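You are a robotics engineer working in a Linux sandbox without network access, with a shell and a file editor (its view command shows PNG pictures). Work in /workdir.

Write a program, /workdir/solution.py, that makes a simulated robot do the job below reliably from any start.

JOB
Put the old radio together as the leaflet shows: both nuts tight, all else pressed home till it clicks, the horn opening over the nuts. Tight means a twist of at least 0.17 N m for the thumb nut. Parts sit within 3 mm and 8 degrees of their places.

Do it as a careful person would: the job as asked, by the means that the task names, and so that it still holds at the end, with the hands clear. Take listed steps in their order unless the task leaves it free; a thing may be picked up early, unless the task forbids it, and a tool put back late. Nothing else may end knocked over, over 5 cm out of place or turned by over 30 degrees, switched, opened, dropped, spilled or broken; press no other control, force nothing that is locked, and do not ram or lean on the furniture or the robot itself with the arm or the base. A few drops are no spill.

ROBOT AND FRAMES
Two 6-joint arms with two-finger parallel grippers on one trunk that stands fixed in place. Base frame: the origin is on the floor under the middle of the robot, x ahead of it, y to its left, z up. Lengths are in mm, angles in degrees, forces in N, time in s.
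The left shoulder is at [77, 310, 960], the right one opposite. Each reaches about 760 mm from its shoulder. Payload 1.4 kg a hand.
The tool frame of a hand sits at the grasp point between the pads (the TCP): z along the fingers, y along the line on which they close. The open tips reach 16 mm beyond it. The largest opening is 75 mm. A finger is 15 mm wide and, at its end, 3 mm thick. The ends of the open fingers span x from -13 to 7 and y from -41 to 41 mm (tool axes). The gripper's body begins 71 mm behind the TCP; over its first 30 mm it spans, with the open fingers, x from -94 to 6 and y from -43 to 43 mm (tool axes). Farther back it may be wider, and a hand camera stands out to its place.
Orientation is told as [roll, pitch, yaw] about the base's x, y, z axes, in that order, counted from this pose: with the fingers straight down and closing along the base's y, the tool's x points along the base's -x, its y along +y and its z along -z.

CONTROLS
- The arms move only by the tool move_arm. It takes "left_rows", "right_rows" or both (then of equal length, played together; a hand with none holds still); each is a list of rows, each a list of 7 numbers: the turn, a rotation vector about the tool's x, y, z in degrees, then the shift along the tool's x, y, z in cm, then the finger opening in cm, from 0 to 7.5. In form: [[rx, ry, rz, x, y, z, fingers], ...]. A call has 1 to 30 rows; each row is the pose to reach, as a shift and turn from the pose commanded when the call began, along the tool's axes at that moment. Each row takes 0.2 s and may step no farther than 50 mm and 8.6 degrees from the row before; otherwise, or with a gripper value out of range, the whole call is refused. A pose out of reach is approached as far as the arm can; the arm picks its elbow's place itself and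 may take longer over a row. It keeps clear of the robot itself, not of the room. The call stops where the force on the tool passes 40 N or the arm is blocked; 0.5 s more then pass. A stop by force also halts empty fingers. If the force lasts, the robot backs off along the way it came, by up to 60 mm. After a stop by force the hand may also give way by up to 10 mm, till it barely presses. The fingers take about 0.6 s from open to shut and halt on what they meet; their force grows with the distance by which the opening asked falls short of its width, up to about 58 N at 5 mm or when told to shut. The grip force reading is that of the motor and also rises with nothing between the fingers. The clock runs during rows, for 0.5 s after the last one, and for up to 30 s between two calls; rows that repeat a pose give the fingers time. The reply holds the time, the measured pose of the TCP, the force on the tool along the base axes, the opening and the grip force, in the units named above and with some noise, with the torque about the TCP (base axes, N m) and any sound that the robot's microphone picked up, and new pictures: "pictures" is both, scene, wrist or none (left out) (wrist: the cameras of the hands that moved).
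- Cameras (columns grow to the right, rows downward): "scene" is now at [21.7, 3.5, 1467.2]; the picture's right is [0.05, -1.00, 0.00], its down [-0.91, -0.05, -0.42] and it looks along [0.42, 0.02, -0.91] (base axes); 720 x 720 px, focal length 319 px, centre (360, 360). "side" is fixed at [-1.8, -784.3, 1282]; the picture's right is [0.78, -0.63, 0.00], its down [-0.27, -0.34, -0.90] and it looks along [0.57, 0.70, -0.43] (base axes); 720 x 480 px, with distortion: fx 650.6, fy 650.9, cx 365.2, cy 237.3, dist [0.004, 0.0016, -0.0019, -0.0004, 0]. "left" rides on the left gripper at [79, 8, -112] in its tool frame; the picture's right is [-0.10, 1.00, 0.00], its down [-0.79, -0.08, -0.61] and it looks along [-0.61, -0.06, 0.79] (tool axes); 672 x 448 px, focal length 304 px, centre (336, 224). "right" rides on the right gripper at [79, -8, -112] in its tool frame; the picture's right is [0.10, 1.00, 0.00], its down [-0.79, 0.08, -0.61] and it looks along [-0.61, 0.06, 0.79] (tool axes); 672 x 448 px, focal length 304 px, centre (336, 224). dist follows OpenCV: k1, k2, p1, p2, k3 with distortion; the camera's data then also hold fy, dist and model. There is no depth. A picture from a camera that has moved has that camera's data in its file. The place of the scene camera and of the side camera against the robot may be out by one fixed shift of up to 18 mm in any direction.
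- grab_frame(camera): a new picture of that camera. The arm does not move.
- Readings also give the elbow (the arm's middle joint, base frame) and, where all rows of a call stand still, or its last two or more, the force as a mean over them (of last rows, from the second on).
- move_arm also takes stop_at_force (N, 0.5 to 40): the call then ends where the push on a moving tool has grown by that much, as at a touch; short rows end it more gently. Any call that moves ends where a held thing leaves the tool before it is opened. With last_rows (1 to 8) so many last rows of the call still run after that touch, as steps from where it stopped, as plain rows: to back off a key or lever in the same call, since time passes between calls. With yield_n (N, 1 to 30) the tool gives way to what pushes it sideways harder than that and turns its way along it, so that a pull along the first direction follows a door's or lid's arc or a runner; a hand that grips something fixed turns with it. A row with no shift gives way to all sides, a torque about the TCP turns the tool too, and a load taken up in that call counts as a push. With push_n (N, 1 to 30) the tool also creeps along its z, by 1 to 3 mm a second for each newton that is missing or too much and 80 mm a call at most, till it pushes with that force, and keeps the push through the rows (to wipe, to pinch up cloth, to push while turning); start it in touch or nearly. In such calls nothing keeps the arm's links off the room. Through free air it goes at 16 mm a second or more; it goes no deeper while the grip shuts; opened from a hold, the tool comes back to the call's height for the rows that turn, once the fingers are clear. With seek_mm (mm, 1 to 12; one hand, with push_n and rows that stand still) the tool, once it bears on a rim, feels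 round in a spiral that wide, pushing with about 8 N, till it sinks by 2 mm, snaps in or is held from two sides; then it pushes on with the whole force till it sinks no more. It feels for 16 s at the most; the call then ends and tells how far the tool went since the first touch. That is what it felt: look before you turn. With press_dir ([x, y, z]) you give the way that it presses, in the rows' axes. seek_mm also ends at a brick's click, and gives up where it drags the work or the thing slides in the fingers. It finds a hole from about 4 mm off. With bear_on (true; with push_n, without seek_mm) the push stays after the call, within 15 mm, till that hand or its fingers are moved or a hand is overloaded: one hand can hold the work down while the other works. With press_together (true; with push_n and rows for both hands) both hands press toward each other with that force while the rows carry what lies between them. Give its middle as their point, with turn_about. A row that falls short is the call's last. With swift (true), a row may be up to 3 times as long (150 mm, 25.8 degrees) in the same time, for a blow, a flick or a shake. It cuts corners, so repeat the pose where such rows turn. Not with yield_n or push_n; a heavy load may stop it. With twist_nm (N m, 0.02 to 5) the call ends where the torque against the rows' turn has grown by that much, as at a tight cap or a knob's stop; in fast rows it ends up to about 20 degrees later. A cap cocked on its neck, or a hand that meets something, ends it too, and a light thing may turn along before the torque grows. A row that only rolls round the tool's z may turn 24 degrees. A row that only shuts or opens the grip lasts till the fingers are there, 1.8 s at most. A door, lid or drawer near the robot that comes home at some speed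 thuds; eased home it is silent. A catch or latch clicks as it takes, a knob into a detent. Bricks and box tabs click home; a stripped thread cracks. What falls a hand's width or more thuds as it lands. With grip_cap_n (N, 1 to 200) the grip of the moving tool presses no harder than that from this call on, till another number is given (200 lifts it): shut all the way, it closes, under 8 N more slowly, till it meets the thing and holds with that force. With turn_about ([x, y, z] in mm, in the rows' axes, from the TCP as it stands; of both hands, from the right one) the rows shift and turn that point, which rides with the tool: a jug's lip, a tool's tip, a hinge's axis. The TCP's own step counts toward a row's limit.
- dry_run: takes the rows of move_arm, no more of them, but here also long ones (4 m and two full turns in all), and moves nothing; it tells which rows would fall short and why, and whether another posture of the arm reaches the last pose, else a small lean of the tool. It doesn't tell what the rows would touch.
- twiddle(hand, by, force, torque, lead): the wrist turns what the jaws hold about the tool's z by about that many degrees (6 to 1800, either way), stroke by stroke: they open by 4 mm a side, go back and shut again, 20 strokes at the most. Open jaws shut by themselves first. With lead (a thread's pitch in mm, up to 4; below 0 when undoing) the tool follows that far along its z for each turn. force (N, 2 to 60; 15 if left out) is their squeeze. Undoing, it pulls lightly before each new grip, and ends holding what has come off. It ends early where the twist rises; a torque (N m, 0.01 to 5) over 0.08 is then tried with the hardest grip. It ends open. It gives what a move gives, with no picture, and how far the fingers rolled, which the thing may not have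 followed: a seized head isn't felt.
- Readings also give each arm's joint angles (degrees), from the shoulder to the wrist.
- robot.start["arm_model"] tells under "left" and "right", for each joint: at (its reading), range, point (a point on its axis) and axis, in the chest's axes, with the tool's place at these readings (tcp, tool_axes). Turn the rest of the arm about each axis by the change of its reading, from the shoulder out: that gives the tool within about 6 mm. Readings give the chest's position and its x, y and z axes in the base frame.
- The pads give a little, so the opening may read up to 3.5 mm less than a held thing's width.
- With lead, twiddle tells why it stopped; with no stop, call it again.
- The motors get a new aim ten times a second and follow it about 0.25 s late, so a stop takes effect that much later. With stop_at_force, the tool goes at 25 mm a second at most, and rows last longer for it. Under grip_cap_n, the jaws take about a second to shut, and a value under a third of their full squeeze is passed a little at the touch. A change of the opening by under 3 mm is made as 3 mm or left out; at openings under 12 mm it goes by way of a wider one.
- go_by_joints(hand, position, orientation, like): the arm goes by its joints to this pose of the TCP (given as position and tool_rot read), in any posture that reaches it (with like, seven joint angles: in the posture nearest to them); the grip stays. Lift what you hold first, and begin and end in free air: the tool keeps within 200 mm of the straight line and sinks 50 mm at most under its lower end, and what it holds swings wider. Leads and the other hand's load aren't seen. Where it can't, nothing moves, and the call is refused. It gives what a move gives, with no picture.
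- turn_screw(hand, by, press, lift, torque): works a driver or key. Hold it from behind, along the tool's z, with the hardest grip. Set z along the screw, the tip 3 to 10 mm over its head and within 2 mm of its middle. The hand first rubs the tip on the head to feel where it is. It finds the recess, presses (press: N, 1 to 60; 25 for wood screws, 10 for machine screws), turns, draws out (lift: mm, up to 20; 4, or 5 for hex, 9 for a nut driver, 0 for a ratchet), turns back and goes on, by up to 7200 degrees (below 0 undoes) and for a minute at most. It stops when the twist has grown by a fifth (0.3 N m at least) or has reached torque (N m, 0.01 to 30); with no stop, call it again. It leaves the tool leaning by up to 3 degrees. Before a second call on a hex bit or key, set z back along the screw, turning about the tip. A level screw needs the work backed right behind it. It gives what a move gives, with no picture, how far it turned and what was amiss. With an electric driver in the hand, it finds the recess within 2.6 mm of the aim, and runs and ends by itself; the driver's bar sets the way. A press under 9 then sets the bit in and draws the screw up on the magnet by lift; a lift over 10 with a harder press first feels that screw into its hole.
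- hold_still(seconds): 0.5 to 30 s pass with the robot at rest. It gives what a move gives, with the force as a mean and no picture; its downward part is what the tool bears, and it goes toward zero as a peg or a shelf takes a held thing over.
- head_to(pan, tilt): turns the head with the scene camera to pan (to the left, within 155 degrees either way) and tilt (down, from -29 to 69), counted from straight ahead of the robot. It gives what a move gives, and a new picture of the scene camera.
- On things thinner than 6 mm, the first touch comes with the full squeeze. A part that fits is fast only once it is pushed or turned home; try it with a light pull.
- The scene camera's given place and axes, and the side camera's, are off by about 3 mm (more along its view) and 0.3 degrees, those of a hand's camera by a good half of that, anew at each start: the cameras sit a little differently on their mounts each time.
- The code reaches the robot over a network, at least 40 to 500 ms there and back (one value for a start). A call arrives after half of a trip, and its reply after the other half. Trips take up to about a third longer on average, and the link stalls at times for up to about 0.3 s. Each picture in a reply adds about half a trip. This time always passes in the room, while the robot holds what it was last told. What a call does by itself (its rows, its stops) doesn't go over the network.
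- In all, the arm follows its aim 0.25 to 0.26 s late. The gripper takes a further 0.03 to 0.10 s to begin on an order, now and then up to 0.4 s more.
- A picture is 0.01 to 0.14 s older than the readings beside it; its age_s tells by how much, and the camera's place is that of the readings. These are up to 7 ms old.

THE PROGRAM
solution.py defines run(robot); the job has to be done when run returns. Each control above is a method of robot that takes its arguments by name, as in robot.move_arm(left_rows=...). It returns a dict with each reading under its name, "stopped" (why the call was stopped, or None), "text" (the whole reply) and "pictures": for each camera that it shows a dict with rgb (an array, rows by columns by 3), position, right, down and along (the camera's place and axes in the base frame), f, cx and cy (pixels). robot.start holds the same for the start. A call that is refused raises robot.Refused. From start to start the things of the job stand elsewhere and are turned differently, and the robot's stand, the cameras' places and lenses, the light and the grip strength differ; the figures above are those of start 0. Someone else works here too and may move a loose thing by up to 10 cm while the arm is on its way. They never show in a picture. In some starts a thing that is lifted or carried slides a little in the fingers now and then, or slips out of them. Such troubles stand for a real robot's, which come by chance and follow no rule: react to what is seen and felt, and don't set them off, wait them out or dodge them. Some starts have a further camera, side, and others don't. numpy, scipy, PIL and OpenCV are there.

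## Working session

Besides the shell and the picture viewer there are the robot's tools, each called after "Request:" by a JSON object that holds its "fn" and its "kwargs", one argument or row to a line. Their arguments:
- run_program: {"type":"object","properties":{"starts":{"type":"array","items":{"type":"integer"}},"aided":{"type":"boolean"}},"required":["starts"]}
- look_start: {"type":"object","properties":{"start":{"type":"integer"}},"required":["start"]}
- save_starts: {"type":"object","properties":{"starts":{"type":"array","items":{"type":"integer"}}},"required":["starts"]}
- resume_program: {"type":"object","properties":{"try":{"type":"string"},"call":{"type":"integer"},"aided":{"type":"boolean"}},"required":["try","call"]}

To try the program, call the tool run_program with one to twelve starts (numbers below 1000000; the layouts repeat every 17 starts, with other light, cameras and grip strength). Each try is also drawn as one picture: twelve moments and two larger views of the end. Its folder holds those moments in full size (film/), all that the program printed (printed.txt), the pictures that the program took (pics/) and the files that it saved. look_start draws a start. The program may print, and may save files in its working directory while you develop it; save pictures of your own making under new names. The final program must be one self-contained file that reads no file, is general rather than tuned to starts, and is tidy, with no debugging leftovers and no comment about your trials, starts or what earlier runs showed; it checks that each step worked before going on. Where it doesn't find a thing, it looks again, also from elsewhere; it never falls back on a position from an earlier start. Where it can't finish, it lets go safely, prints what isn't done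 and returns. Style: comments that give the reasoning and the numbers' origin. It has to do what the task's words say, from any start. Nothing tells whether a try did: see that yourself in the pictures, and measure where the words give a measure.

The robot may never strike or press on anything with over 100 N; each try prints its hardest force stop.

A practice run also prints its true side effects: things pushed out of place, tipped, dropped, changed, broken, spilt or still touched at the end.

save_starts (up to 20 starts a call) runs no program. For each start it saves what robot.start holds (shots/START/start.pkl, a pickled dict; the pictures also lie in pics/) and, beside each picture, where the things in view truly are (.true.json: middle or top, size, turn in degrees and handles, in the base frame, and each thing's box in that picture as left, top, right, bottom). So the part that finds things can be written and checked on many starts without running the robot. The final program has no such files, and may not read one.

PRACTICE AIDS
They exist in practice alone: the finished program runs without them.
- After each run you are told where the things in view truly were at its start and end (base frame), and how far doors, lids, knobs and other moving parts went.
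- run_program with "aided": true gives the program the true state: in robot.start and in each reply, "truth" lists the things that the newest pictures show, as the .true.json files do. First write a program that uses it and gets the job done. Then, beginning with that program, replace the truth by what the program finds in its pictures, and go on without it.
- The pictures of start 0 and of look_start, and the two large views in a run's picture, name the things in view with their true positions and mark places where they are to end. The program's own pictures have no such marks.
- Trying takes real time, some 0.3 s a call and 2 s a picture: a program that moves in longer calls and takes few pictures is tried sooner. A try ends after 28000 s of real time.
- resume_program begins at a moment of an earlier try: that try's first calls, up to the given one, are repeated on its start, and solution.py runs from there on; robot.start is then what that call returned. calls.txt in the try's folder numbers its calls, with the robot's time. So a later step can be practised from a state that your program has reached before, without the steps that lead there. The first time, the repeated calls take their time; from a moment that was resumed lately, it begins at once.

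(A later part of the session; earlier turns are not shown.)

```bash
cd /workdir && cat src/f_plan.py
```

```text
# ---------------------------------------------------------------------------------------------
# Planning: which hand takes a part how, whether it has to be laid down on the way, and by which
# route the arm goes. Costs are in no unit; laying a part down and taking it again counts 5.
# ---------------------------------------------------------------------------------------------

# The fingers open this much wider than the part, come from this far back along their own line,
# and a part is lifted or lowered straight by this much.
ROOM, STAND_OFF, LIFT = 14, 55, 35
# To let go of a part that sits in its place, less will do.
RELEASE = 6

# One carry of a thing: by which arm and grip, from which pose to which, and whether that is its seat.
Move = namedtuple("Move", "thing arm grip start end final")


def keep_sound_grips(kind):
    """Drops the grips in which, or on the way to which, the hand meets the part elsewhere."""
    def room(gaps, off):
        centres = carry(kind.grips @ shift(off), hand_at(gaps))
        near = kind.shape.quick_distance(centres.reshape(-1, 3)).reshape(centres.shape[:2])
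        return (near - HAND_BALLS[:, 3]).min(1)

    sound = room(kind.widths + 1, 0 * X) > -0.6
    if kind in (GREEN_COIL, BLUE_COIL):
        # A coil's ring stands out beyond its base, so a hand that is a little off would catch it.
        sound &= np.minimum(room(kind.widths + 5, 3 * X), room(kind.widths + 5, -3 * X)) > -0.6
    for back in range(0, STAND_OFF, 9):
        sound &= room(kind.widths + ROOM, -back * Z) > 2.5
    kind.grips, kind.widths, kind.costs = kind.grips[sound], kind.widths[sound], kind.costs[sound]


for _kind in set(PARTS):
    keep_sound_grips(_kind)


def squared(kind, T):
    """The same pose of a round part, spun so that its y axis is level if it lies."""
    if not kind.round or abs(T[2, 2]) > 0.9:
        return T
    return T @ turn(Z, np.degrees(np.arctan2(T[2, 1], T[2, 0])))


def reach_cost(arm, tools, back=STAND_OFF):
    """How hard it is for the arm to be at these poses, above them and back from them."""
    q = np.array([arm.joints(T) for T in (tools, shift(LIFT * Z) @ tools, tools @ shift(-back * Z))])
    slack = arm.slack(q).min(0)
    # How many mm the arm could still stretch: near its full length a degree is worth very little.
    spare = 2 * UPPER_ARM * (1 - np.cos(np.radians(q[..., 2].min(0) - STRETCHED) / 2))
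    costs = 2.5 * np.exp(-np.maximum(slack, 0) / 6) + 3 * np.exp(-spare / 10)
    return np.where(slack > 0, costs, np.inf)


def room_cost(bench, arm, thing, tools, widths, room, back, table_grace):
    """How near the hand comes to other things at these poses and on its way there and back."""
    stages = [(tools @ shift(-way * Z), widths + room, way / 8) for way in back * np.r_[0, 0.2, 0.5, 1]]
    stages += [(shift(way * Z) @ tools, widths, way / 8) for way in (0, LIFT / 2, LIFT)]
    near = np.min([bench.clearance(*arm.balls(arm.joints(T), gap), thing, table_grace) - spare
                   for T, gap, spare in stages], 0)
    return np.where(near > 1, 8 / np.maximum(near, 1), np.inf)


def table_grips(kind, T, level):
    """The spins and grips by which a part that lies like T can be taken, with their costs."""
    spins, grips = grid(range(len(kind.spins)), range(len(kind.grips))).astype(int).T
    tools = T @ kind.spins[spins] @ kind.grips[grips]
    some = tools[:, 2, 2] < 0.2
    spins, grips, tools = spins[some], grips[some], tools[some]
    heights = carry(tools, hand_at(kind.widths[grips] + ROOM))[..., 2] - HAND_BALLS[:, 3] - level
    height, camera = heights.min(1), carry(tools, (79, 0, -112))[:, 2] - level
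    # Pads that close aslant shove the part, and a camera near the table sees depths badly.
    costs = (np.minimum((tools[:, 2, 1] / 0.2) ** 2, 2.5) + np.maximum(90 - camera, 0) / 40
             + 4 / np.maximum(height, 1) + kind.costs[grips])
    return spins[height > 0], grips[height > 0], costs[height > 0]


class Stop:
    """A pose at which a part is taken or left, and for each hand and grip the best way to."""

    def __init__(self, T, grip_count):
        self.T, self.checked = T, False
        self.costs, self.spins = np.full((2, grip_count), np.inf), np.zeros((2, grip_count), int)

    def note(self, hand, spins, grips, costs):
        self.costs[hand] = np.inf
        order = np.argsort(-costs)
        self.costs[hand, grips[order]], self.spins[hand, grips[order]] = costs[order], spins[order]


class Planner:
    def __init__(self, bench, arms):
        self.bench, self.arms, self.random = bench, arms, np.random.default_rng(0)

    def weigh(self, arm, thing, T, spins, grips, costs, room=ROOM, back=STAND_OFF):
        tools = T @ thing.kind.spins[spins] @ thing.kind.grips[grips]
        costs = costs + reach_cost(arm, tools, back)
        some = np.isfinite(costs)
        if some.any():
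            costs[some] += room_cost(self.bench, arm, thing, tools[some],
                                     thing.kind.widths[grips[some]], room, back, 30 * (room == ROOM))
        return costs

    def on_table(self, thing, T):
        kind = thing.kind
        stop = Stop(squared(kind, T), len(kind.grips))
        # If it seems to lie in the table, it is the table's height that is out.
        level = min(self.bench.level(carry(T, kind.shape.middle)), carry(T, kind.shape.points)[:, 2].min())
        spins, grips, costs = table_grips(kind, stop.T, level)
        for hand, arm in enumerate(self.arms):
            stop.note(hand, spins, grips, self.weigh(arm, thing, stop.T, spins, grips, costs))
        stop.checked = True
        return stop

    def at_seat(self, thing, T, room=RELEASE, back=30):
        kind = thing.kind
        stop = Stop(T, len(kind.grips))
        spins, grips = grid(range(len(kind.spins)), range(len(kind.grips))).astype(int).T
        # The camera has to see the panel from above.
        camera = T @ kind.spins[spins] @ kind.grips[grips] @ self.arms[0].mount
        height = camera[:, 2, 3] - self.bench.cabinet[2, 3]
        base = kind.costs[grips] + np.where(height > 15, np.maximum(70 - height, 0) / 30, np.inf)
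        if kind is HORN:
            # The higher it is held, the more easily the push tips it in its socket.
            base += kind.grips[grips, 2, 3] / 150
        else:
            # The picture ends 36 degrees from its middle, and the socket should lie well in it.
            _, down, along = carry(inv(camera), T[:3, 3]).T
            base += np.maximum(np.degrees(np.arctan2(np.abs(down), along)) - 26, 0) / 3
            # Nor should the parts that are in place already hide it.
            marks = np.c_[T[:2, 3] + grid((-9, 9), (-9, 9)), [self.bench.cabinet[2, 3] + 17] * 4]
            some = np.isfinite(base)
            base[some] += 6 * self.bench.hidden(marks, camera[some, :3, 3] + 10 * Z, thing).mean(1)
        for hand, arm in enumerate(self.arms):
            if kind is NUT:
                costs = self.weigh(arm, thing, T, spins, grips, base, RELEASE, 0)
                costs = stroke_costs(costs.reshape(len(kind.spins), -1)).ravel()
            else:
                costs = self.weigh(arm, thing, T, spins, grips, base, room, back)
                # The joints need room to wind up for the push, and the less of that the better.
                some = np.isfinite(costs)
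                tools = T @ kind.spins[spins[some]] @ kind.grips[grips[some]]
                q, thrust = arm.joints(tools), unit(T[:3, 3] - tools[:, :3, 3]) if kind is HORN else -Z
                wound = arm.wound(q, (6 if kind is LINK else 21) * thrust)
                # At 20 degrees a wrist joint counts as blocked.
                most = np.abs(wound - q).max(1)
                costs[some] += most / 20 + np.maximum(most - 15, 0) / 2 + np.maximum(-arm.slack(wound), 0)
            stop.note(hand, spins, grips, costs)
        return stop

    def spare_places(self, thing, away_from):
        """Stops on the free table, weighed by reach alone as yet."""
        bench, kind, stops = self.bench, thing.kind, []
        spots = grid(range(250, int(bench.wall), 40), range(-560, 561, 40), [bench.table])
        spots = spots[bench.inland(spots) > 45]
        if away_from:
            spots = spots[np.linalg.norm(spots - away_from.middle, axis=1) > 110 + kind.shape.radius]
        # To be set upright again, what has fallen over may have to lie on its side for a while.
        for rest in kind.rests[:None if thing.lost is not None else kind.usual]:
            poses = (shift(spots)[:, None] @ kind.lying((0, 0, 0), 20, [rest])).reshape(-1, 4, 4)
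            poses = poses @ inv(rest) @ squared(kind, rest)
            outline = kind.shape.sparse[::len(kind.shape.sparse) // 40 + 1]
            room = bench.clearance(carry(poses, outline), 0, thing, table_grace=99)
            poses, room = poses[room > 16], room[room > 16]
            spins, grips, base = table_grips(kind, squared(kind, rest), 0)
            least = np.full(len(kind.grips), np.inf)
            np.minimum.at(least, grips, base)
            spins, grips, base = [a[base < least[grips] + 0.3] for a in (spins, grips, base)]
            tools = poses[:, None] @ (kind.spins[spins] @ kind.grips[grips])
            new = [Stop(T, len(kind.grips)) for T in poses]
            # What slips from the fingers near the table's rim goes over it; what stands tall tips.
            risk = (30 / room + np.maximum(130 - bench.inland(poses[:, :3, 3]), 0) / 40
                    + max(carry(rest, kind.shape.middle)[2] - 60, 0) / 8)
            for hand, arm in enumerate(self.arms):
                costs = base + reach_cost(arm, tools) + risk[:, None]
                for stop, row in zip(new, costs):
                    stop.note(hand, spins, grips, row)
            stops += new
        return stops

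    def resting_place(self, arm):
        """Poses of part and tool to lay the held part down as it sits in the fingers; or None."""
        thing = copy.copy(arm.held)
        thing.kind = kind = copy.copy(thing.kind)
        kind.grips, kind.widths, kind.costs = inv(arm.grip)[None], np.array([arm.opening]), np.zeros(1)
        hand, at = self.arms.index(arm), arm.part[:3, 3]

        def cost(stop):
            return stop.costs[hand, 0] + np.linalg.norm(stop.T[:3, 3] - at) / 150

        stops = [self.on_table(thing, stop.T) for stop in sorted(self.spare_places(thing, None), key=cost)[:30]]
        stop = min(stops, key=cost, default=None)
        if stop is None or cost(stop) == np.inf:
            return None
        end = stop.T @ kind.spins[stop.spins[hand, 0]]
        return end, end @ kind.grips[0]

    def next_move(self, thing, shunned, away_from=None):
        """The first move of the cheapest way to the thing's seat, or None.

        shunned:   an extra cost for each hand and grip, for those that went wrong before.
        away_from: another thing; this one is then only to be moved out of that one's way.
        """
        seat = self.bench.cabinet @ SEATS[self.bench.things.index(thing)]
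        first, last = self.on_table(thing, thing.T), self.at_seat(thing, seat)
        take, fit = first.costs + shunned, last.costs + shunned
        best, target = take + fit + (np.inf if away_from else 0), last
        stops = self.spare_places(thing, away_from) if best.min() > 9 and take.min() < np.inf else []
        if stops:
            costs = np.array([stop.costs for stop in stops])
            for _ in range(200):
                # What it costs from each spare place on, directly or by way of one more.
                direct = (costs + fit).min((1, 2))
                onward = 5 + (costs + direct[:, None, None]).min(0)
                rest = np.minimum(direct, (costs + onward).min((1, 2)))
                total = take + 5 + costs + rest[:, None, None]
                k = total.min((1, 2)).argmin()
                if total[k].min() >= best.min():
                    break
                used = [k]
                if rest[k] < direct[k]:
                    hand, grip = np.unravel_index((costs[k] + onward).argmin(), onward.shape)
                    used.append((costs[:, hand, grip] + direct).argmin())
                if all(stops[i].checked for i in used):
                    best, target = total[k], stops[k]
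                    break
                for i in used:
                    if not stops[i].checked:
                        stops[i] = self.on_table(thing, stops[i].T)
                        costs[i] = np.maximum(costs[i], stops[i].costs)
        if not np.isfinite(best.min()):
            return None
        hand, grip = np.unravel_index(best.argmin(), best.shape)
        spins = thing.kind.spins
        TRACE("plan", thing, hand, grip, best.min(), take[hand, grip], target.costs[hand, grip], target is last)
        return Move(thing, self.arms[hand], grip, first.T @ spins[first.spins[hand, grip]],
                    target.T @ spins[target.spins[hand, grip]], target is last)

    def seated_move(self, thing, shunned):
        """The best grip on a part that is in its place but has yet to be turned or pressed home."""
        stop = self.at_seat(thing, self.bench.cabinet @ thing.place, ROOM, STAND_OFF)
        costs = stop.costs + 2 * shunned
        if not np.isfinite(costs.min()):
            raise Setback("no hand gets at it in its place")
        hand, grip = np.unravel_index(costs.argmin(), costs.shape)
        T = stop.T @ thing.kind.spins[stop.spins[hand, grip]]
        TRACE("plan", thing, hand, grip, costs.min(), 0, 0, True)
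        return Move(thing, self.arms[hand], grip, T, T, True)

    def hindrances(self, thing):
        """The neighbours without which the thing would be much easier to take, the worst first."""
        costs, now = {}, self.on_table(thing, thing.T).costs.min()
        for other in self.bench.neighbours(thing, 90):
            if other.kind is not HOLDER:
                T, other.T = other.T, None
                costs[other] = self.on_table(thing, thing.T).costs.min()
                other.T = T
        return sorted([other for other in costs if costs[other] < now - 5 or now == np.inf], key=costs.get)

    def other(self, arm):
        return self.arms[arm is self.arms[0]]

    def apart(self, arm, centres, radii):
        """The least room that each set of balls has from the other arm and its load."""
        other = self.other(arm)
        if other.away:
            return np.full(centres.shape[:-2], np.inf)
        balls, sizes = other.balls(other.q, other.opening)
        room = cdist(centres.reshape(-1, 3), balls[sizes > 8]) - sizes[sizes > 8]
        room = room.min(1)
        if other.held:
            load = other.held.kind.shape.quick_distance(carry(inv(other.part), centres.reshape(-1, 3)))
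            room = np.minimum(room, load)
        return (room.reshape(centres.shape[:-1]) - radii).min(-1)

    def route(self, arm, goal, spare=0):
        """Joint angles on a clear way to `goal`: the straight one, bent as little as needs be."""
        start = arm.q
        share = (1 - np.cos(np.linspace(0, np.pi, 36))) / 2
        straight = start + share[:, None] * (goal - start)
        waves = np.sin(np.pi * np.outer(share, (1, 2, 3))) / (1, 2, 4)

        def shortfall(paths):
            centres, radii = arm.balls(paths, arm.gap, arm.held is not None)
            room = np.minimum(self.bench.clearance(centres, radii + spare, arm.held),
                              self.apart(arm, centres, radii + 10))
            gone = np.linalg.norm(centres - centres[:, :1], axis=-1).max(-1)
            left = np.linalg.norm(centres - centres[:, -1:], axis=-1).max(-1)
            # Near its ends the way need not be freer than they are.
            wanted = np.minimum(np.minimum(room[:, :1] + 0.12 * gone, room[:, -1:] + 0.12 * left), 24)
            slack = arm.slack(paths)
            tight = np.minimum(np.minimum(slack[:, :1], slack[:, -1:]), 2) - slack
            return np.maximum(wanted - 2 - room, 0).max(1) + np.maximum(tight, 0).max(1)

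        bend, worst = np.zeros((3, 6)), shortfall(straight[None])[0]
        for attempt in range(25):
            if worst == 0:
                break
            bends = bend + self.random.normal(0, 1, (16, 3, 6)) * (4, 5, 5, 6, 6, 8)
            if attempt == 0:
                # Drawing back the shoulder and raising the forearm lifts the hand.
                bends[:] = 0
                bends[:, 0, 1:4] = grid((0, -6, -14, -26), (0, -6, -14, -26)) @ [[1, 0, 0.5], [0, 1, -0.5]]
            short = shortfall(straight + waves @ bends)
            k = np.argmin(short + 0.01 * np.abs(bends).sum((1, 2)))
            if short[k] < worst:
                bend, worst = bends[k], short[k]
        if worst > 6:
            raise Setback("no clear way for the arm")
        return straight + waves @ bend


def stroke_costs(costs):
    """For a nut the costs by spin and grip go by how far the hand can then turn it clockwise."""
    free, run = np.isfinite(costs), np.zeros(costs.shape)
    worst, going = np.where(free, costs, 0), free
    for steps in range(1, 13):
        going = going & np.roll(free, steps, 0)
        run, worst = run + going, np.where(going, np.maximum(worst, np.roll(costs, steps, 0)), worst)
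    # Spins are 15 degrees apart, the nut's flats 45.
    return np.where(run >= 3, 0.3 * worst + 6 / np.maximum(run // 3, 1), np.inf)
```

```bash
cd /workdir && cat src/b_models.py && cat src/z_debug.py
```

```text
# ---------------------------------------------------------------------------------------------
# The radio. Its sizes were measured in hand-camera pictures.
# The cabinet's frame lies in the middle of its panel: x toward the valves, y toward the coils.
# A part's frame lies at the end that goes in first, with z along the way that it comes out.
# ---------------------------------------------------------------------------------------------

PANEL_HEIGHT = 64
VALVE_SOCKETS = [(42, 135), (42, 75), (42, 15), (42, -45)]
HORN_SOCKET = (40, -122)
COIL_SOCKETS = [(-42, 140), (-42, 92)]
DIALS = [(-42, 35), (-42, -30)]
STUDS = [(-42, -88.4), (-42, -146.4)]


def cabinet_shape():
    shape = Shape(2).block((-80, -170, -12), (80, 170, 0), PANEL)
    shape.block((-84, -174, -54), (84, 174, -12), BROWN, edged=False)
    shape.block((-89, -179, -PANEL_HEIGHT), (89, 179, -54), BROWN, edged=False)
    for at, colour in zip(VALVE_SOCKETS, (RED, WHITE, BRASS, WHITE)):
        shape.ring((*at, 0), 13.6, 21.2, colour)
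    shape.ring((*HORN_SOCKET, 0), 21, 26.2, BRASS)
    for ((x, y), colour), pin in itertools.product(zip(COIL_SOCKETS, (GREEN, BLUE)), (-9, 9)):
        shape.ring((x + pin, y, 0), 2.7, 7.6, colour)
    for at, radius, colour in zip(DIALS, (22.1, 14.2), (BROWN, CREAM)):
        shape.ring((*at, 0), 0, radius, colour)
    for at in DIALS:
        shape.lathe([(0, 0, BRASS), (3, 0, BRASS), (3, 12, BRASS), (0, 13, BRASS)], shift((*at, 0)))
    for at in STUDS:
        shape.lathe([(r, z, BRASS) for r, z in [(0, 0), (7, 0), (7, 2.8), (5.8, 4), (3, 4), (3, 14.3),
                                                (0, 15)]], shift((*at, 0)))
    return shape.done()


def holder_shape():
    """Its top is hardly lighter than the table, so its shaded sides and its holes must tell."""
    shape = Shape(2).block((-35, -60, 0), (35, 60, 20), PINE)
    for skin in shape.skin:
        skin[skin[:, 2] < 19, 3] = BROWN
    for x, y in grid((-9, 9), (-29, 29)):
        shape.ring((x, y, 20), 0, 3, BROWN)
    return shape.done()


def link_shape():
    shape = Shape().block((-38, -8.9, 0), (38, 8.9, 2), BRASS)
    shape.block((-7.9, -6.9, 2), (7.9, 6.9, 17.6), BLACK, rounded=1.5)
    return shape.ring((-29, 0, 2), 0, 4, BLACK).ring((29, 0, 2), 0, 4, BLACK).done()


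def nut_shape():
    return Shape().lathe([(0, 0, BRASS), (6, 0, BRASS), (6, 5, BRASS), (12.4, 5, BRASS),
                          (12.4, 17, BRASS), (3, 17, BLACK), (0, 17, BLACK)]).done()


def knob_shape(skirt, colour):
    return Shape().lathe([(0, 0, colour), (skirt, 0, colour), (skirt, 2.7, colour),
                          (12.4, 3.5, colour), (12.4, 20.3, colour), (11, 23, colour),
                          (7, 23, BRASS), (0, 23, BRASS)]).done()


def valve_shape(colour):
    bulb = [(12.3, 22.4), (16.5, 40), (16.5, 57.6), (10.8, 69.3), (10.8, 81.5), (7, 86.2), (0, 87)]
    return Shape().lathe([(0, 0, BLACK), (12.8, 0, BLACK), (12.8, 22.3, colour)]
                         + [(r, z, colour) for r, z in bulb]).done()


def coil_shape(colour):
    shape = Shape().block((-8, -16, 11.5), (8, 16, 27.4), BLACK, rounded=1.5)
    shape.lathe([(14, -7, colour), (25.5, -7, colour), (25.5, 7, colour), (14, 7, colour)],
                shift((0, 0, 51)) @ turn(Y, 90))
    for y in (-9, 9):
        shape.lathe([(0, 0, BRASS), (1.4, 0.6, BRASS), (2, 2, BRASS), (2, 12.5, BRASS),
                     (0, 12.5, BRASS)], shift((0, y, 0)))
    return shape.done()


def horn_shape():
    """The bell opens along x."""
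    shape = Shape(2).lathe([(0, 0, BRASS), (19.8, 0, BRASS), (19.8, 27.5, BRASS), (0, 27.5, BRASS)])
    shape.pipe([(x, 0, z, r) for x, z, r in [
        (0, 27, 6.6), (0, 52, 7.1), (-1.4, 59, 7.3), (-5.4, 65, 7.4), (-34.3, 94.2, 8.4),
        (-38.6, 100.6, 8.7), (-40, 108, 9), (-40, 138.5, 10.3), (-37.7, 145.6, 10.6),
        (-31.4, 149.5, 10.9), (-27, 150, 11.2)]], BLACK)
    flare = [(0, -30), (9, -30), (11.2, -27), (13.4, -6), (19.3, 9), (26.8, 22), (38.6, 32.6)]
    rim = [(53, 42), (56, 42), (56, 45.3)]
    return shape.lathe([(r, z, BLACK) for r, z in flare] + [(r, z, BRASS) for r, z in rim]
                       + [(53, 45.3, BLACK), (0, 45.3, BLACK)], shift((0, 0, 150)) @ turn(Y, 90)).done()


def pinches(width, middle, closing, in_tool=(0, 0, 4), cost=0.0):
    """The grips that close along `closing` on the part's point `middle`, from every side.

    That point comes to lie at `in_tool`. Each row: the tool's pose in the part, width, cost.
    """
    frame = shift(middle) @ swing(Y, unit(np.array(closing) + [1e-6, 0, 0]))
    tools = frame @ turn(Y, np.arange(0, 360, 10)) @ shift(-np.array(in_tool))
    return [(T, width, cost) for T in tools]


def around(axis, start, degrees):
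    return [carry(turn(axis, d), start) for d in degrees]


class Kind:
    """A sort of part: its shape, how it may lie on the table and how it may be gripped.

    fold:  how many turns about its z leave it looking the same (24 stands for round).
    downs: for each way that it may lie, roughly which of its directions points down. The first
           so many are `usual` and it may be laid down so; the others come only from a fall.
    """

    def __init__(self, name, shape, colour, fold, downs, grips=(), usual=1):
        self.name, self.shape, self.colour, self.round = name, shape, colour, fold == 24
        self.spins, self.usual = turn(Z, np.arange(fold) * 360 / fold), usual
        # The share of its edges that a true fit finds at the least. Chrome shows few of its own,
        # and a coil's ring makes up half of them whichever way its base points.
        self.least = {CHROME: 0.38, GREEN: 0.62, BLUE: 0.62}.get(colour, 0.5)
        # Against a neighbour it may lean any way: 36 directions are at most 20 degrees from any.
        up = np.linspace(-0.97, 0.97, 7 if self.round else 36)
        ways = carry(turn(Z, 137.5 * np.arange(len(up))) @ turn(Y, np.degrees(np.arccos(up))), Z)
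        leans = [swing(way, -Z) @ shift(-shape.middle) for way in ways]
        self.leans = [shift(-carry(T, shape.points)[:, 2].min() * Z) @ T for T in leans]
        faces = ConvexHull(shape.points).equations
        self.rests = []
        for down in downs:
            # It settles on the face of its hull that lies that way from its middle.
            depth = -(faces[:, :3] @ shape.middle + faces[:, 3])
            face = np.argmax(faces[:, :3] @ np.array(down, float) / depth)
            tilt = swing(unit(faces[face, :3] + [1e-6, 0, 0]), -Z)
            self.rests.append(shift(depth[face] * Z) @ tilt @ shift(-shape.middle))
        if grips:
            self.grips, self.widths, self.costs = map(np.array, zip(*grips))

    def lying(self, at, step, rests=None):
        """Its poses on the table at `at`, turned in steps of so many degrees."""
        poses = []
        for rest in self.rests if rests is None else rests:
            span = 360 / len(self.spins) if abs(rest[2, 2]) > 0.99 else 360
            poses += list(shift(at) @ turn(Z, np.arange(0, span, step)) @ rest)
        return np.array(poses)


# Low parts are taken with the very tips, so that these stay 3 mm clear of what lies below.
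TIPS = (2, 0, 9)


def valve_kind(name, colour):
    # Its ends are too short to forgive a miss of some mm.
    grips = (pinches(33, (0, 0, 49), Y) + pinches(21.6, (0, 0, 77), Y, TIPS, 3.0)
             + pinches(25.6, (0, 0, 11), Y, TIPS, 2.0))
    return Kind(name, valve_shape(colour), colour, 24, [(1, 0, -0.5), -Z], grips, 2)


def knob_kind(name, skirt, colour):
    return Kind(name, knob_shape(skirt, colour), colour, 24, [-Z, Z, X],
                pinches(24.8, (0, 0, 14), Y, TIPS))


def coil_kind(name, colour):
    grips = pinches(16, (0, 0, 21), X, TIPS, 0.5) + pinches(14, (0, 0, 70), X, cost=0.5)
    grips += pinches(32, (0, 0, 19), Y, (2, 0, 12), 0.5) + pinches(32, (0, 0, 14), Y, (2, 0, 12), 1.0)
    for slant in (-40, -20, 0, 20, 40):
        grips += pinches(51, (0, 0, 51), carry(turn(X, slant), Y), (2, 0, 12), abs(slant) / 60)
    # With one finger in the ring the hand may stand any way round, which helps in a corner.
    for out in around(X, Z, range(-110, 111, 10)):
        grips += pinches(14, 51 * Z + 18.5 * out, out, (2, 0, 12), 2.5)
    return Kind(name, coil_shape(colour), colour, 2, [X, Y], grips)


def horn_kind():
    grips = []
    for closing in around(Z, Y, range(0, 360, 15)):
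        grips += pinches(14, (0, 0, 44), closing, (-2, 0, 2))
        grips += pinches(15.8, (-17, 0, 77), carry(turn(Y, -45), closing), (-2, 0, 2), 0.5)
        grips += pinches(19.3, (-40, 0, 122), closing, (-4, 0, -2), 1.0)
        grips += pinches(22.5, (-31, 0, 148), carry(turn(Y, 70), closing), (-2, 0, 2), 1.0)
        grips += pinches(26, (-19, 0, 150), carry(turn(Y, 90), closing), (-2, 0, 2), 2.5)
    downs = [(1, 0, 0.4), (-0.03, 0, -1), (1, 0, -0.5), Y, -Y]
    return Kind("horn", horn_shape(), BLACK, 1, downs, grips, 3)


CABINET = cabinet_shape()
HOLDER = Kind("coil holder", holder_shape(), BROWN, 2, [-Z])
LINK = Kind("link", link_shape(), BRASS, 2, [-Z, Y, (0.3, 0, 1)],
            pinches(13.8, (0, 0, 12.5), Y, TIPS) + pinches(15.8, (0, 0, 12.5), X, TIPS))
NUT = Kind("thumb nut", nut_shape(), BRASS, 24, [-Z, Z, (1, 0, 0.1)],
           pinches(24.8, (0, 0, 12), Y, (1, 0, 9)))
BROWN_KNOB, CREAM_KNOB = knob_kind("brown knob", 24, BROWN), knob_kind("cream knob", 16, CREAM)
RED_VALVE, GOLD_VALVE = valve_kind("red valve", RED), valve_kind("gold valve", BRASS)
SILVER_VALVE = valve_kind("silver valve", CHROME)
GREEN_COIL, BLUE_COIL = coil_kind("green coil", GREEN), coil_kind("blue coil", BLUE)
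HORN = horn_kind()
PARTS = [LINK, NUT, NUT, BROWN_KNOB, CREAM_KNOB, RED_VALVE, SILVER_VALVE, GOLD_VALVE, SILVER_VALVE,
         GREEN_COIL, BLUE_COIL, HORN]


# Where each of these goes, in the leaflet's order: its socket, how far above the panel its lower
# end sits when home and when it first meets rim or pin, and its turn about the upright.
SEATS = ([(np.mean(STUDS, 0), 4, 15, 90)] + [(at, 6, 16, 0) for at in STUDS]
         + [(at, 0, 13, 0) for at in DIALS] + [(at, -11.5, 0, 0) for at in VALVE_SOCKETS]
         + [(at, -11.5, 0, 90) for at in COIL_SOCKETS] + [(HORN_SOCKET, -11.5, 0, 180)])
DEPTHS = [meets - home for _, home, meets, _ in SEATS]
SEATS = [shift((*at, home)) @ turn(Z, degrees) for at, home, _, degrees in SEATS]


import os, pickle, time, traceback
np.set_printoptions(precision=1, suppress=True, linewidth=200)
_LOG = open("log.txt", "a")
_N = [0]


def say(*a):
    print("%6.1f" % (time.time() - _T0[0]), *a, file=_LOG, flush=True)


_T0 = [time.time()]


def _six(T):
    return "%s %s" % (T[:3, 3], turn_of(T))


def _overlay(view, items, name, text="", pad=25, size=(420, 320), flip=True):
    im = np.clip(view.rgb, 0, 255).astype(np.uint8)
    im[view.free == 0] = im[view.free == 0] * .75 + (0, 0, 40)
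    uv = np.vstack([view.project(carry(T, s.edges(carry(inv(T), view.eye))[0]))[0] for s, T in items] + [np.zeros((0, 2))])
    wh = np.array(im.shape[1::-1])
    uv = uv[((uv >= 0) & (uv < wh)).all(1)]
    lo, hi = (np.zeros(2, int), wh) if len(uv) == 0 else (np.clip(uv.min(0) - pad, 0, wh - 20).astype(int), (uv.max(0) + pad).astype(int))
    im = im[lo[1]:hi[1], lo[0]:hi[0]]
    k = min(size[0] / im.shape[1], size[1] / im.shape[0])
    im = cv2.resize(im, None, fx=k, fy=k, interpolation=cv2.INTER_CUBIC)
    for a in np.round((uv - lo + .5) * k - .5).astype(int):
        if 0 <= a[0] < im.shape[1] and 0 <= a[1] < im.shape[0]:
            im[a[1]:a[1] + 1 + (k > 2), a[0]:a[0] + 1 + (k > 2)] = (0, 255, 255)
    im = np.ascontiguousarray(im[::-1, ::-1] if flip else im)
    _N[0] += 1
    cv2.putText(im, "%d %s %s" % (_N[0], name, text), (3, 13), 0, .45, (255, 255, 0), 1, cv2.LINE_AA)
    os.makedirs("o", exist_ok=True)
    cv2.imwrite("o/%04d_%s.jpg" % (_N[0], name), im[:, :, ::-1], [1, 92])
    return "#%d" % _N[0]


def TRACE(what, *a):
    if what in ("socket", "loose", "held", "calibration", "seated", "horn"):
        text = " ".join("%.2f" % x for x in a[3:])
        say("  ", what, _overlay(a[0], [a[1:3]], what, text), text, a[2][:3, 3], "z", np.round(a[2][:3, 2], 2).tolist())
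    elif what == "horns":
        for view, found in zip(a[0], a[3]):
            TRACE("horn", view, a[1], a[2], found)
    elif what == "survey":
        view = View(a[1])
        view.T = a[0].head_error @ view.T
        say(what, _overlay(view, a[0].standing(), what, size=(1100, 500), flip=False), "cabinet", _six(a[0].cabinet),
            [t.kind.name for t in a[0].things if t.T is None and t.place is None])
    elif what == "look":
        os.makedirs("looks", exist_ok=True)
        spy = a[1].robot
        pickle.dump(dict(_state(a[0], [a[1]]), hand=a[1].name, reply={k: v for k, v in a[1].reply.items() if k != "pictures"}, truth=spy.last.get("truth"),
                         picture=dict(spy.last["pictures"][a[1].name], rgb=cv2.imencode(".jpg", spy.last["pictures"][a[1].name]["rgb"][:, :, ::-1], [1, 98, cv2.IMWRITE_JPEG_SAMPLING_FACTOR, cv2.IMWRITE_JPEG_SAMPLING_FACTOR_444])[1])),
                    open("looks/%04d.pkl" % spy.n, "wb"))
        say("   look", spy.n)
    elif what in ("dip", "light", "push"):
        arm, seat, r = a[0], a[1], a[0].reply
        if what == "push" and arm.held.kind is HORN and "truth" in arm.robot.start:
            truth = arm.robot.grab_frame(camera="left" if arm.name == "right" else "right").get("truth") or []
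            a += ([(t["centre"], t["yaw"], t["tilt"]) for t in truth if "horn" in t["name"]], (arm.strained - seat @ inv(arm.grip))[:3, 3])
        say("   ", what, a[2:] if what == "push" else a[3], "->", (arm.part - seat)[:3, 3] - (0 if what == "push" else a[2] * Z), "turn", turn_of(arm.part @ inv(seat)), "F", r[arm.name + "_ft_force"], "T", r[arm.name + "_wrist_torque"], "lag", arm.command - arm.q, arm.heard)
    elif what == "lined up":
        say("  lined up: tilt %.0f" % angle(a[1].tool()[:3, 2], -Z), "eye", (inv(a[0].bench.cabinet) @ a[1].camera(a[1].q))[:3, 3] - (inv(a[0].bench.cabinet) @ a[2])[:3, 3], "gap", a[1].opening)
        if not a[3]:
            keep_state(a[0], "lined%d" % a[0].bench.things.index(a[1].held))
    elif what == "fitted":
        w, arm, thing = a
        view = w.bench.look(arm)
        cab = w.bench.find_socket(view, arm, thing.place[:3, 3])
        if cab is not None:
            seat = cab @ thing.place
            T, found, _ = view.fit(thing.kind.shape, seat, seat, (2, 2, 2, 2, 2, 4), (3, 3, 2, 2, 1, 1, 1))
            TRACE("seated", view, thing.kind.shape, T, found)
            say("FITTED", thing.kind.name, "rel", _six(inv(seat) @ T), "truth", _truth_off(w, thing))
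        keep_state(w, "done%d" % w.bench.things.index(thing))
    elif what == "nut":
        w, arm, thing, tight = a
        truth = []
        if tight or thing.turned > 1800:
            w.robot.grab_frame(camera=arm.name)
            truth = _truth_off(w, thing)
        say("  nut turned", thing.turned, "tight", tight, truth)
    elif what == "SETBACK" and not isinstance(a[0], Setback):
        say("SETBACK CRASH", "".join(traceback.format_exception(a[0])))
    elif what == "errors":
        say("  ", what, a[0].name, a[0].errors, "rms %.2f" % np.sqrt(np.mean(a[1] ** 2)))
    elif what == "plan":
        G = a[0].kind.grips[a[2]]
        say("PLAN", a[0].kind.name, "LR"[a[1]], "grip", a[2], "at", G[:3, 3], "z", np.round(G[:3, 2], 2).tolist(), "cost %.1f take %.1f put %.1f" % a[3:6], "final" if a[6] else "spare")
    else:
        say(" ", what, *[_six(x) if isinstance(x, np.ndarray) and x.shape == (4, 4) else "%s gap %.1f" % (x.name, x.opening) if isinstance(x, Arm)
                         else x.kind.name if isinstance(x, Thing) else "%.2f" % x if isinstance(x, float) else x for x in a])


class Spy:
    """Logs every call and keeps the pictures' data."""

    def __init__(self, robot):
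        self.robot, self.start, self.Refused, self.n, self.last = robot, robot.start, robot.Refused, 0, robot.start
        self.calls = open("replies.txt", "a")

    def __getattr__(self, name):
        def call(**kw):
            r = self.last = getattr(self.robot, name)(**kw)
            self.n += 1
            opts = {k: (len(v) if k.endswith("rows") and isinstance(v, list) else np.round(v, 2).tolist() if isinstance(v, list) else v) for k, v in kw.items()}
            print("=== %d %s %s\n%s" % (self.n, name, opts, r["text"]), file=self.calls, flush=True)
            if r.get("stopped"):
                say("  call", self.n, "STOPPED", r["stopped"])
            return r
        return call


def _state(bench, arms):
    return dict(bench={k: v for k, v in vars(bench).items() if k not in ("things", "before")}, things=[(t.T, t.place) for t in bench.things], turned=[t.turned for t in bench.things],
                arms=[dict(errors=a.errors, gap=a.gap, aim=a.aim, command=a.command, wood=a.wood, grip=a.grip, anchor=a.anchor, taken=a.taken, held=bench.things.index(a.held) if a.held else None) for a in arms])


def _truth_off(w, thing):
    word = thing.kind.name.split()[-1]
    truth = w.robot.last.get("truth") or []
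    return [(t["centre"], t["yaw"], t["tilt"]) for t in truth if word in t["name"] and np.linalg.norm((np.array(t["centre"]) - (w.bench.cabinet @ thing.place)[:3, 3])[:2]) < 30]


def keep_state(w, name):
    pickle.dump(dict(_state(w.bench, w.arms), before=w.bench.before.astype(np.uint8)), open("state_%s.pkl" % name, "wb"))
    say("STATE", name, "call", w.robot.n)


def load_state(w, path):
    state = pickle.load(open(path, "rb"))
    vars(w.bench).update(state["bench"])
    w.bench.before = state.get("before")
    for t, (T, place) in zip(w.bench.things, state["things"]):
        t.T, t.place = T, place
    for t, turned in zip(w.bench.things, state.get("turned", [])):
        t.turned = turned
    for a, s in zip(w.arms, state["arms"]):
        vars(a).update(s, held=None if s["held"] is None else w.bench.things[s["held"]])
```

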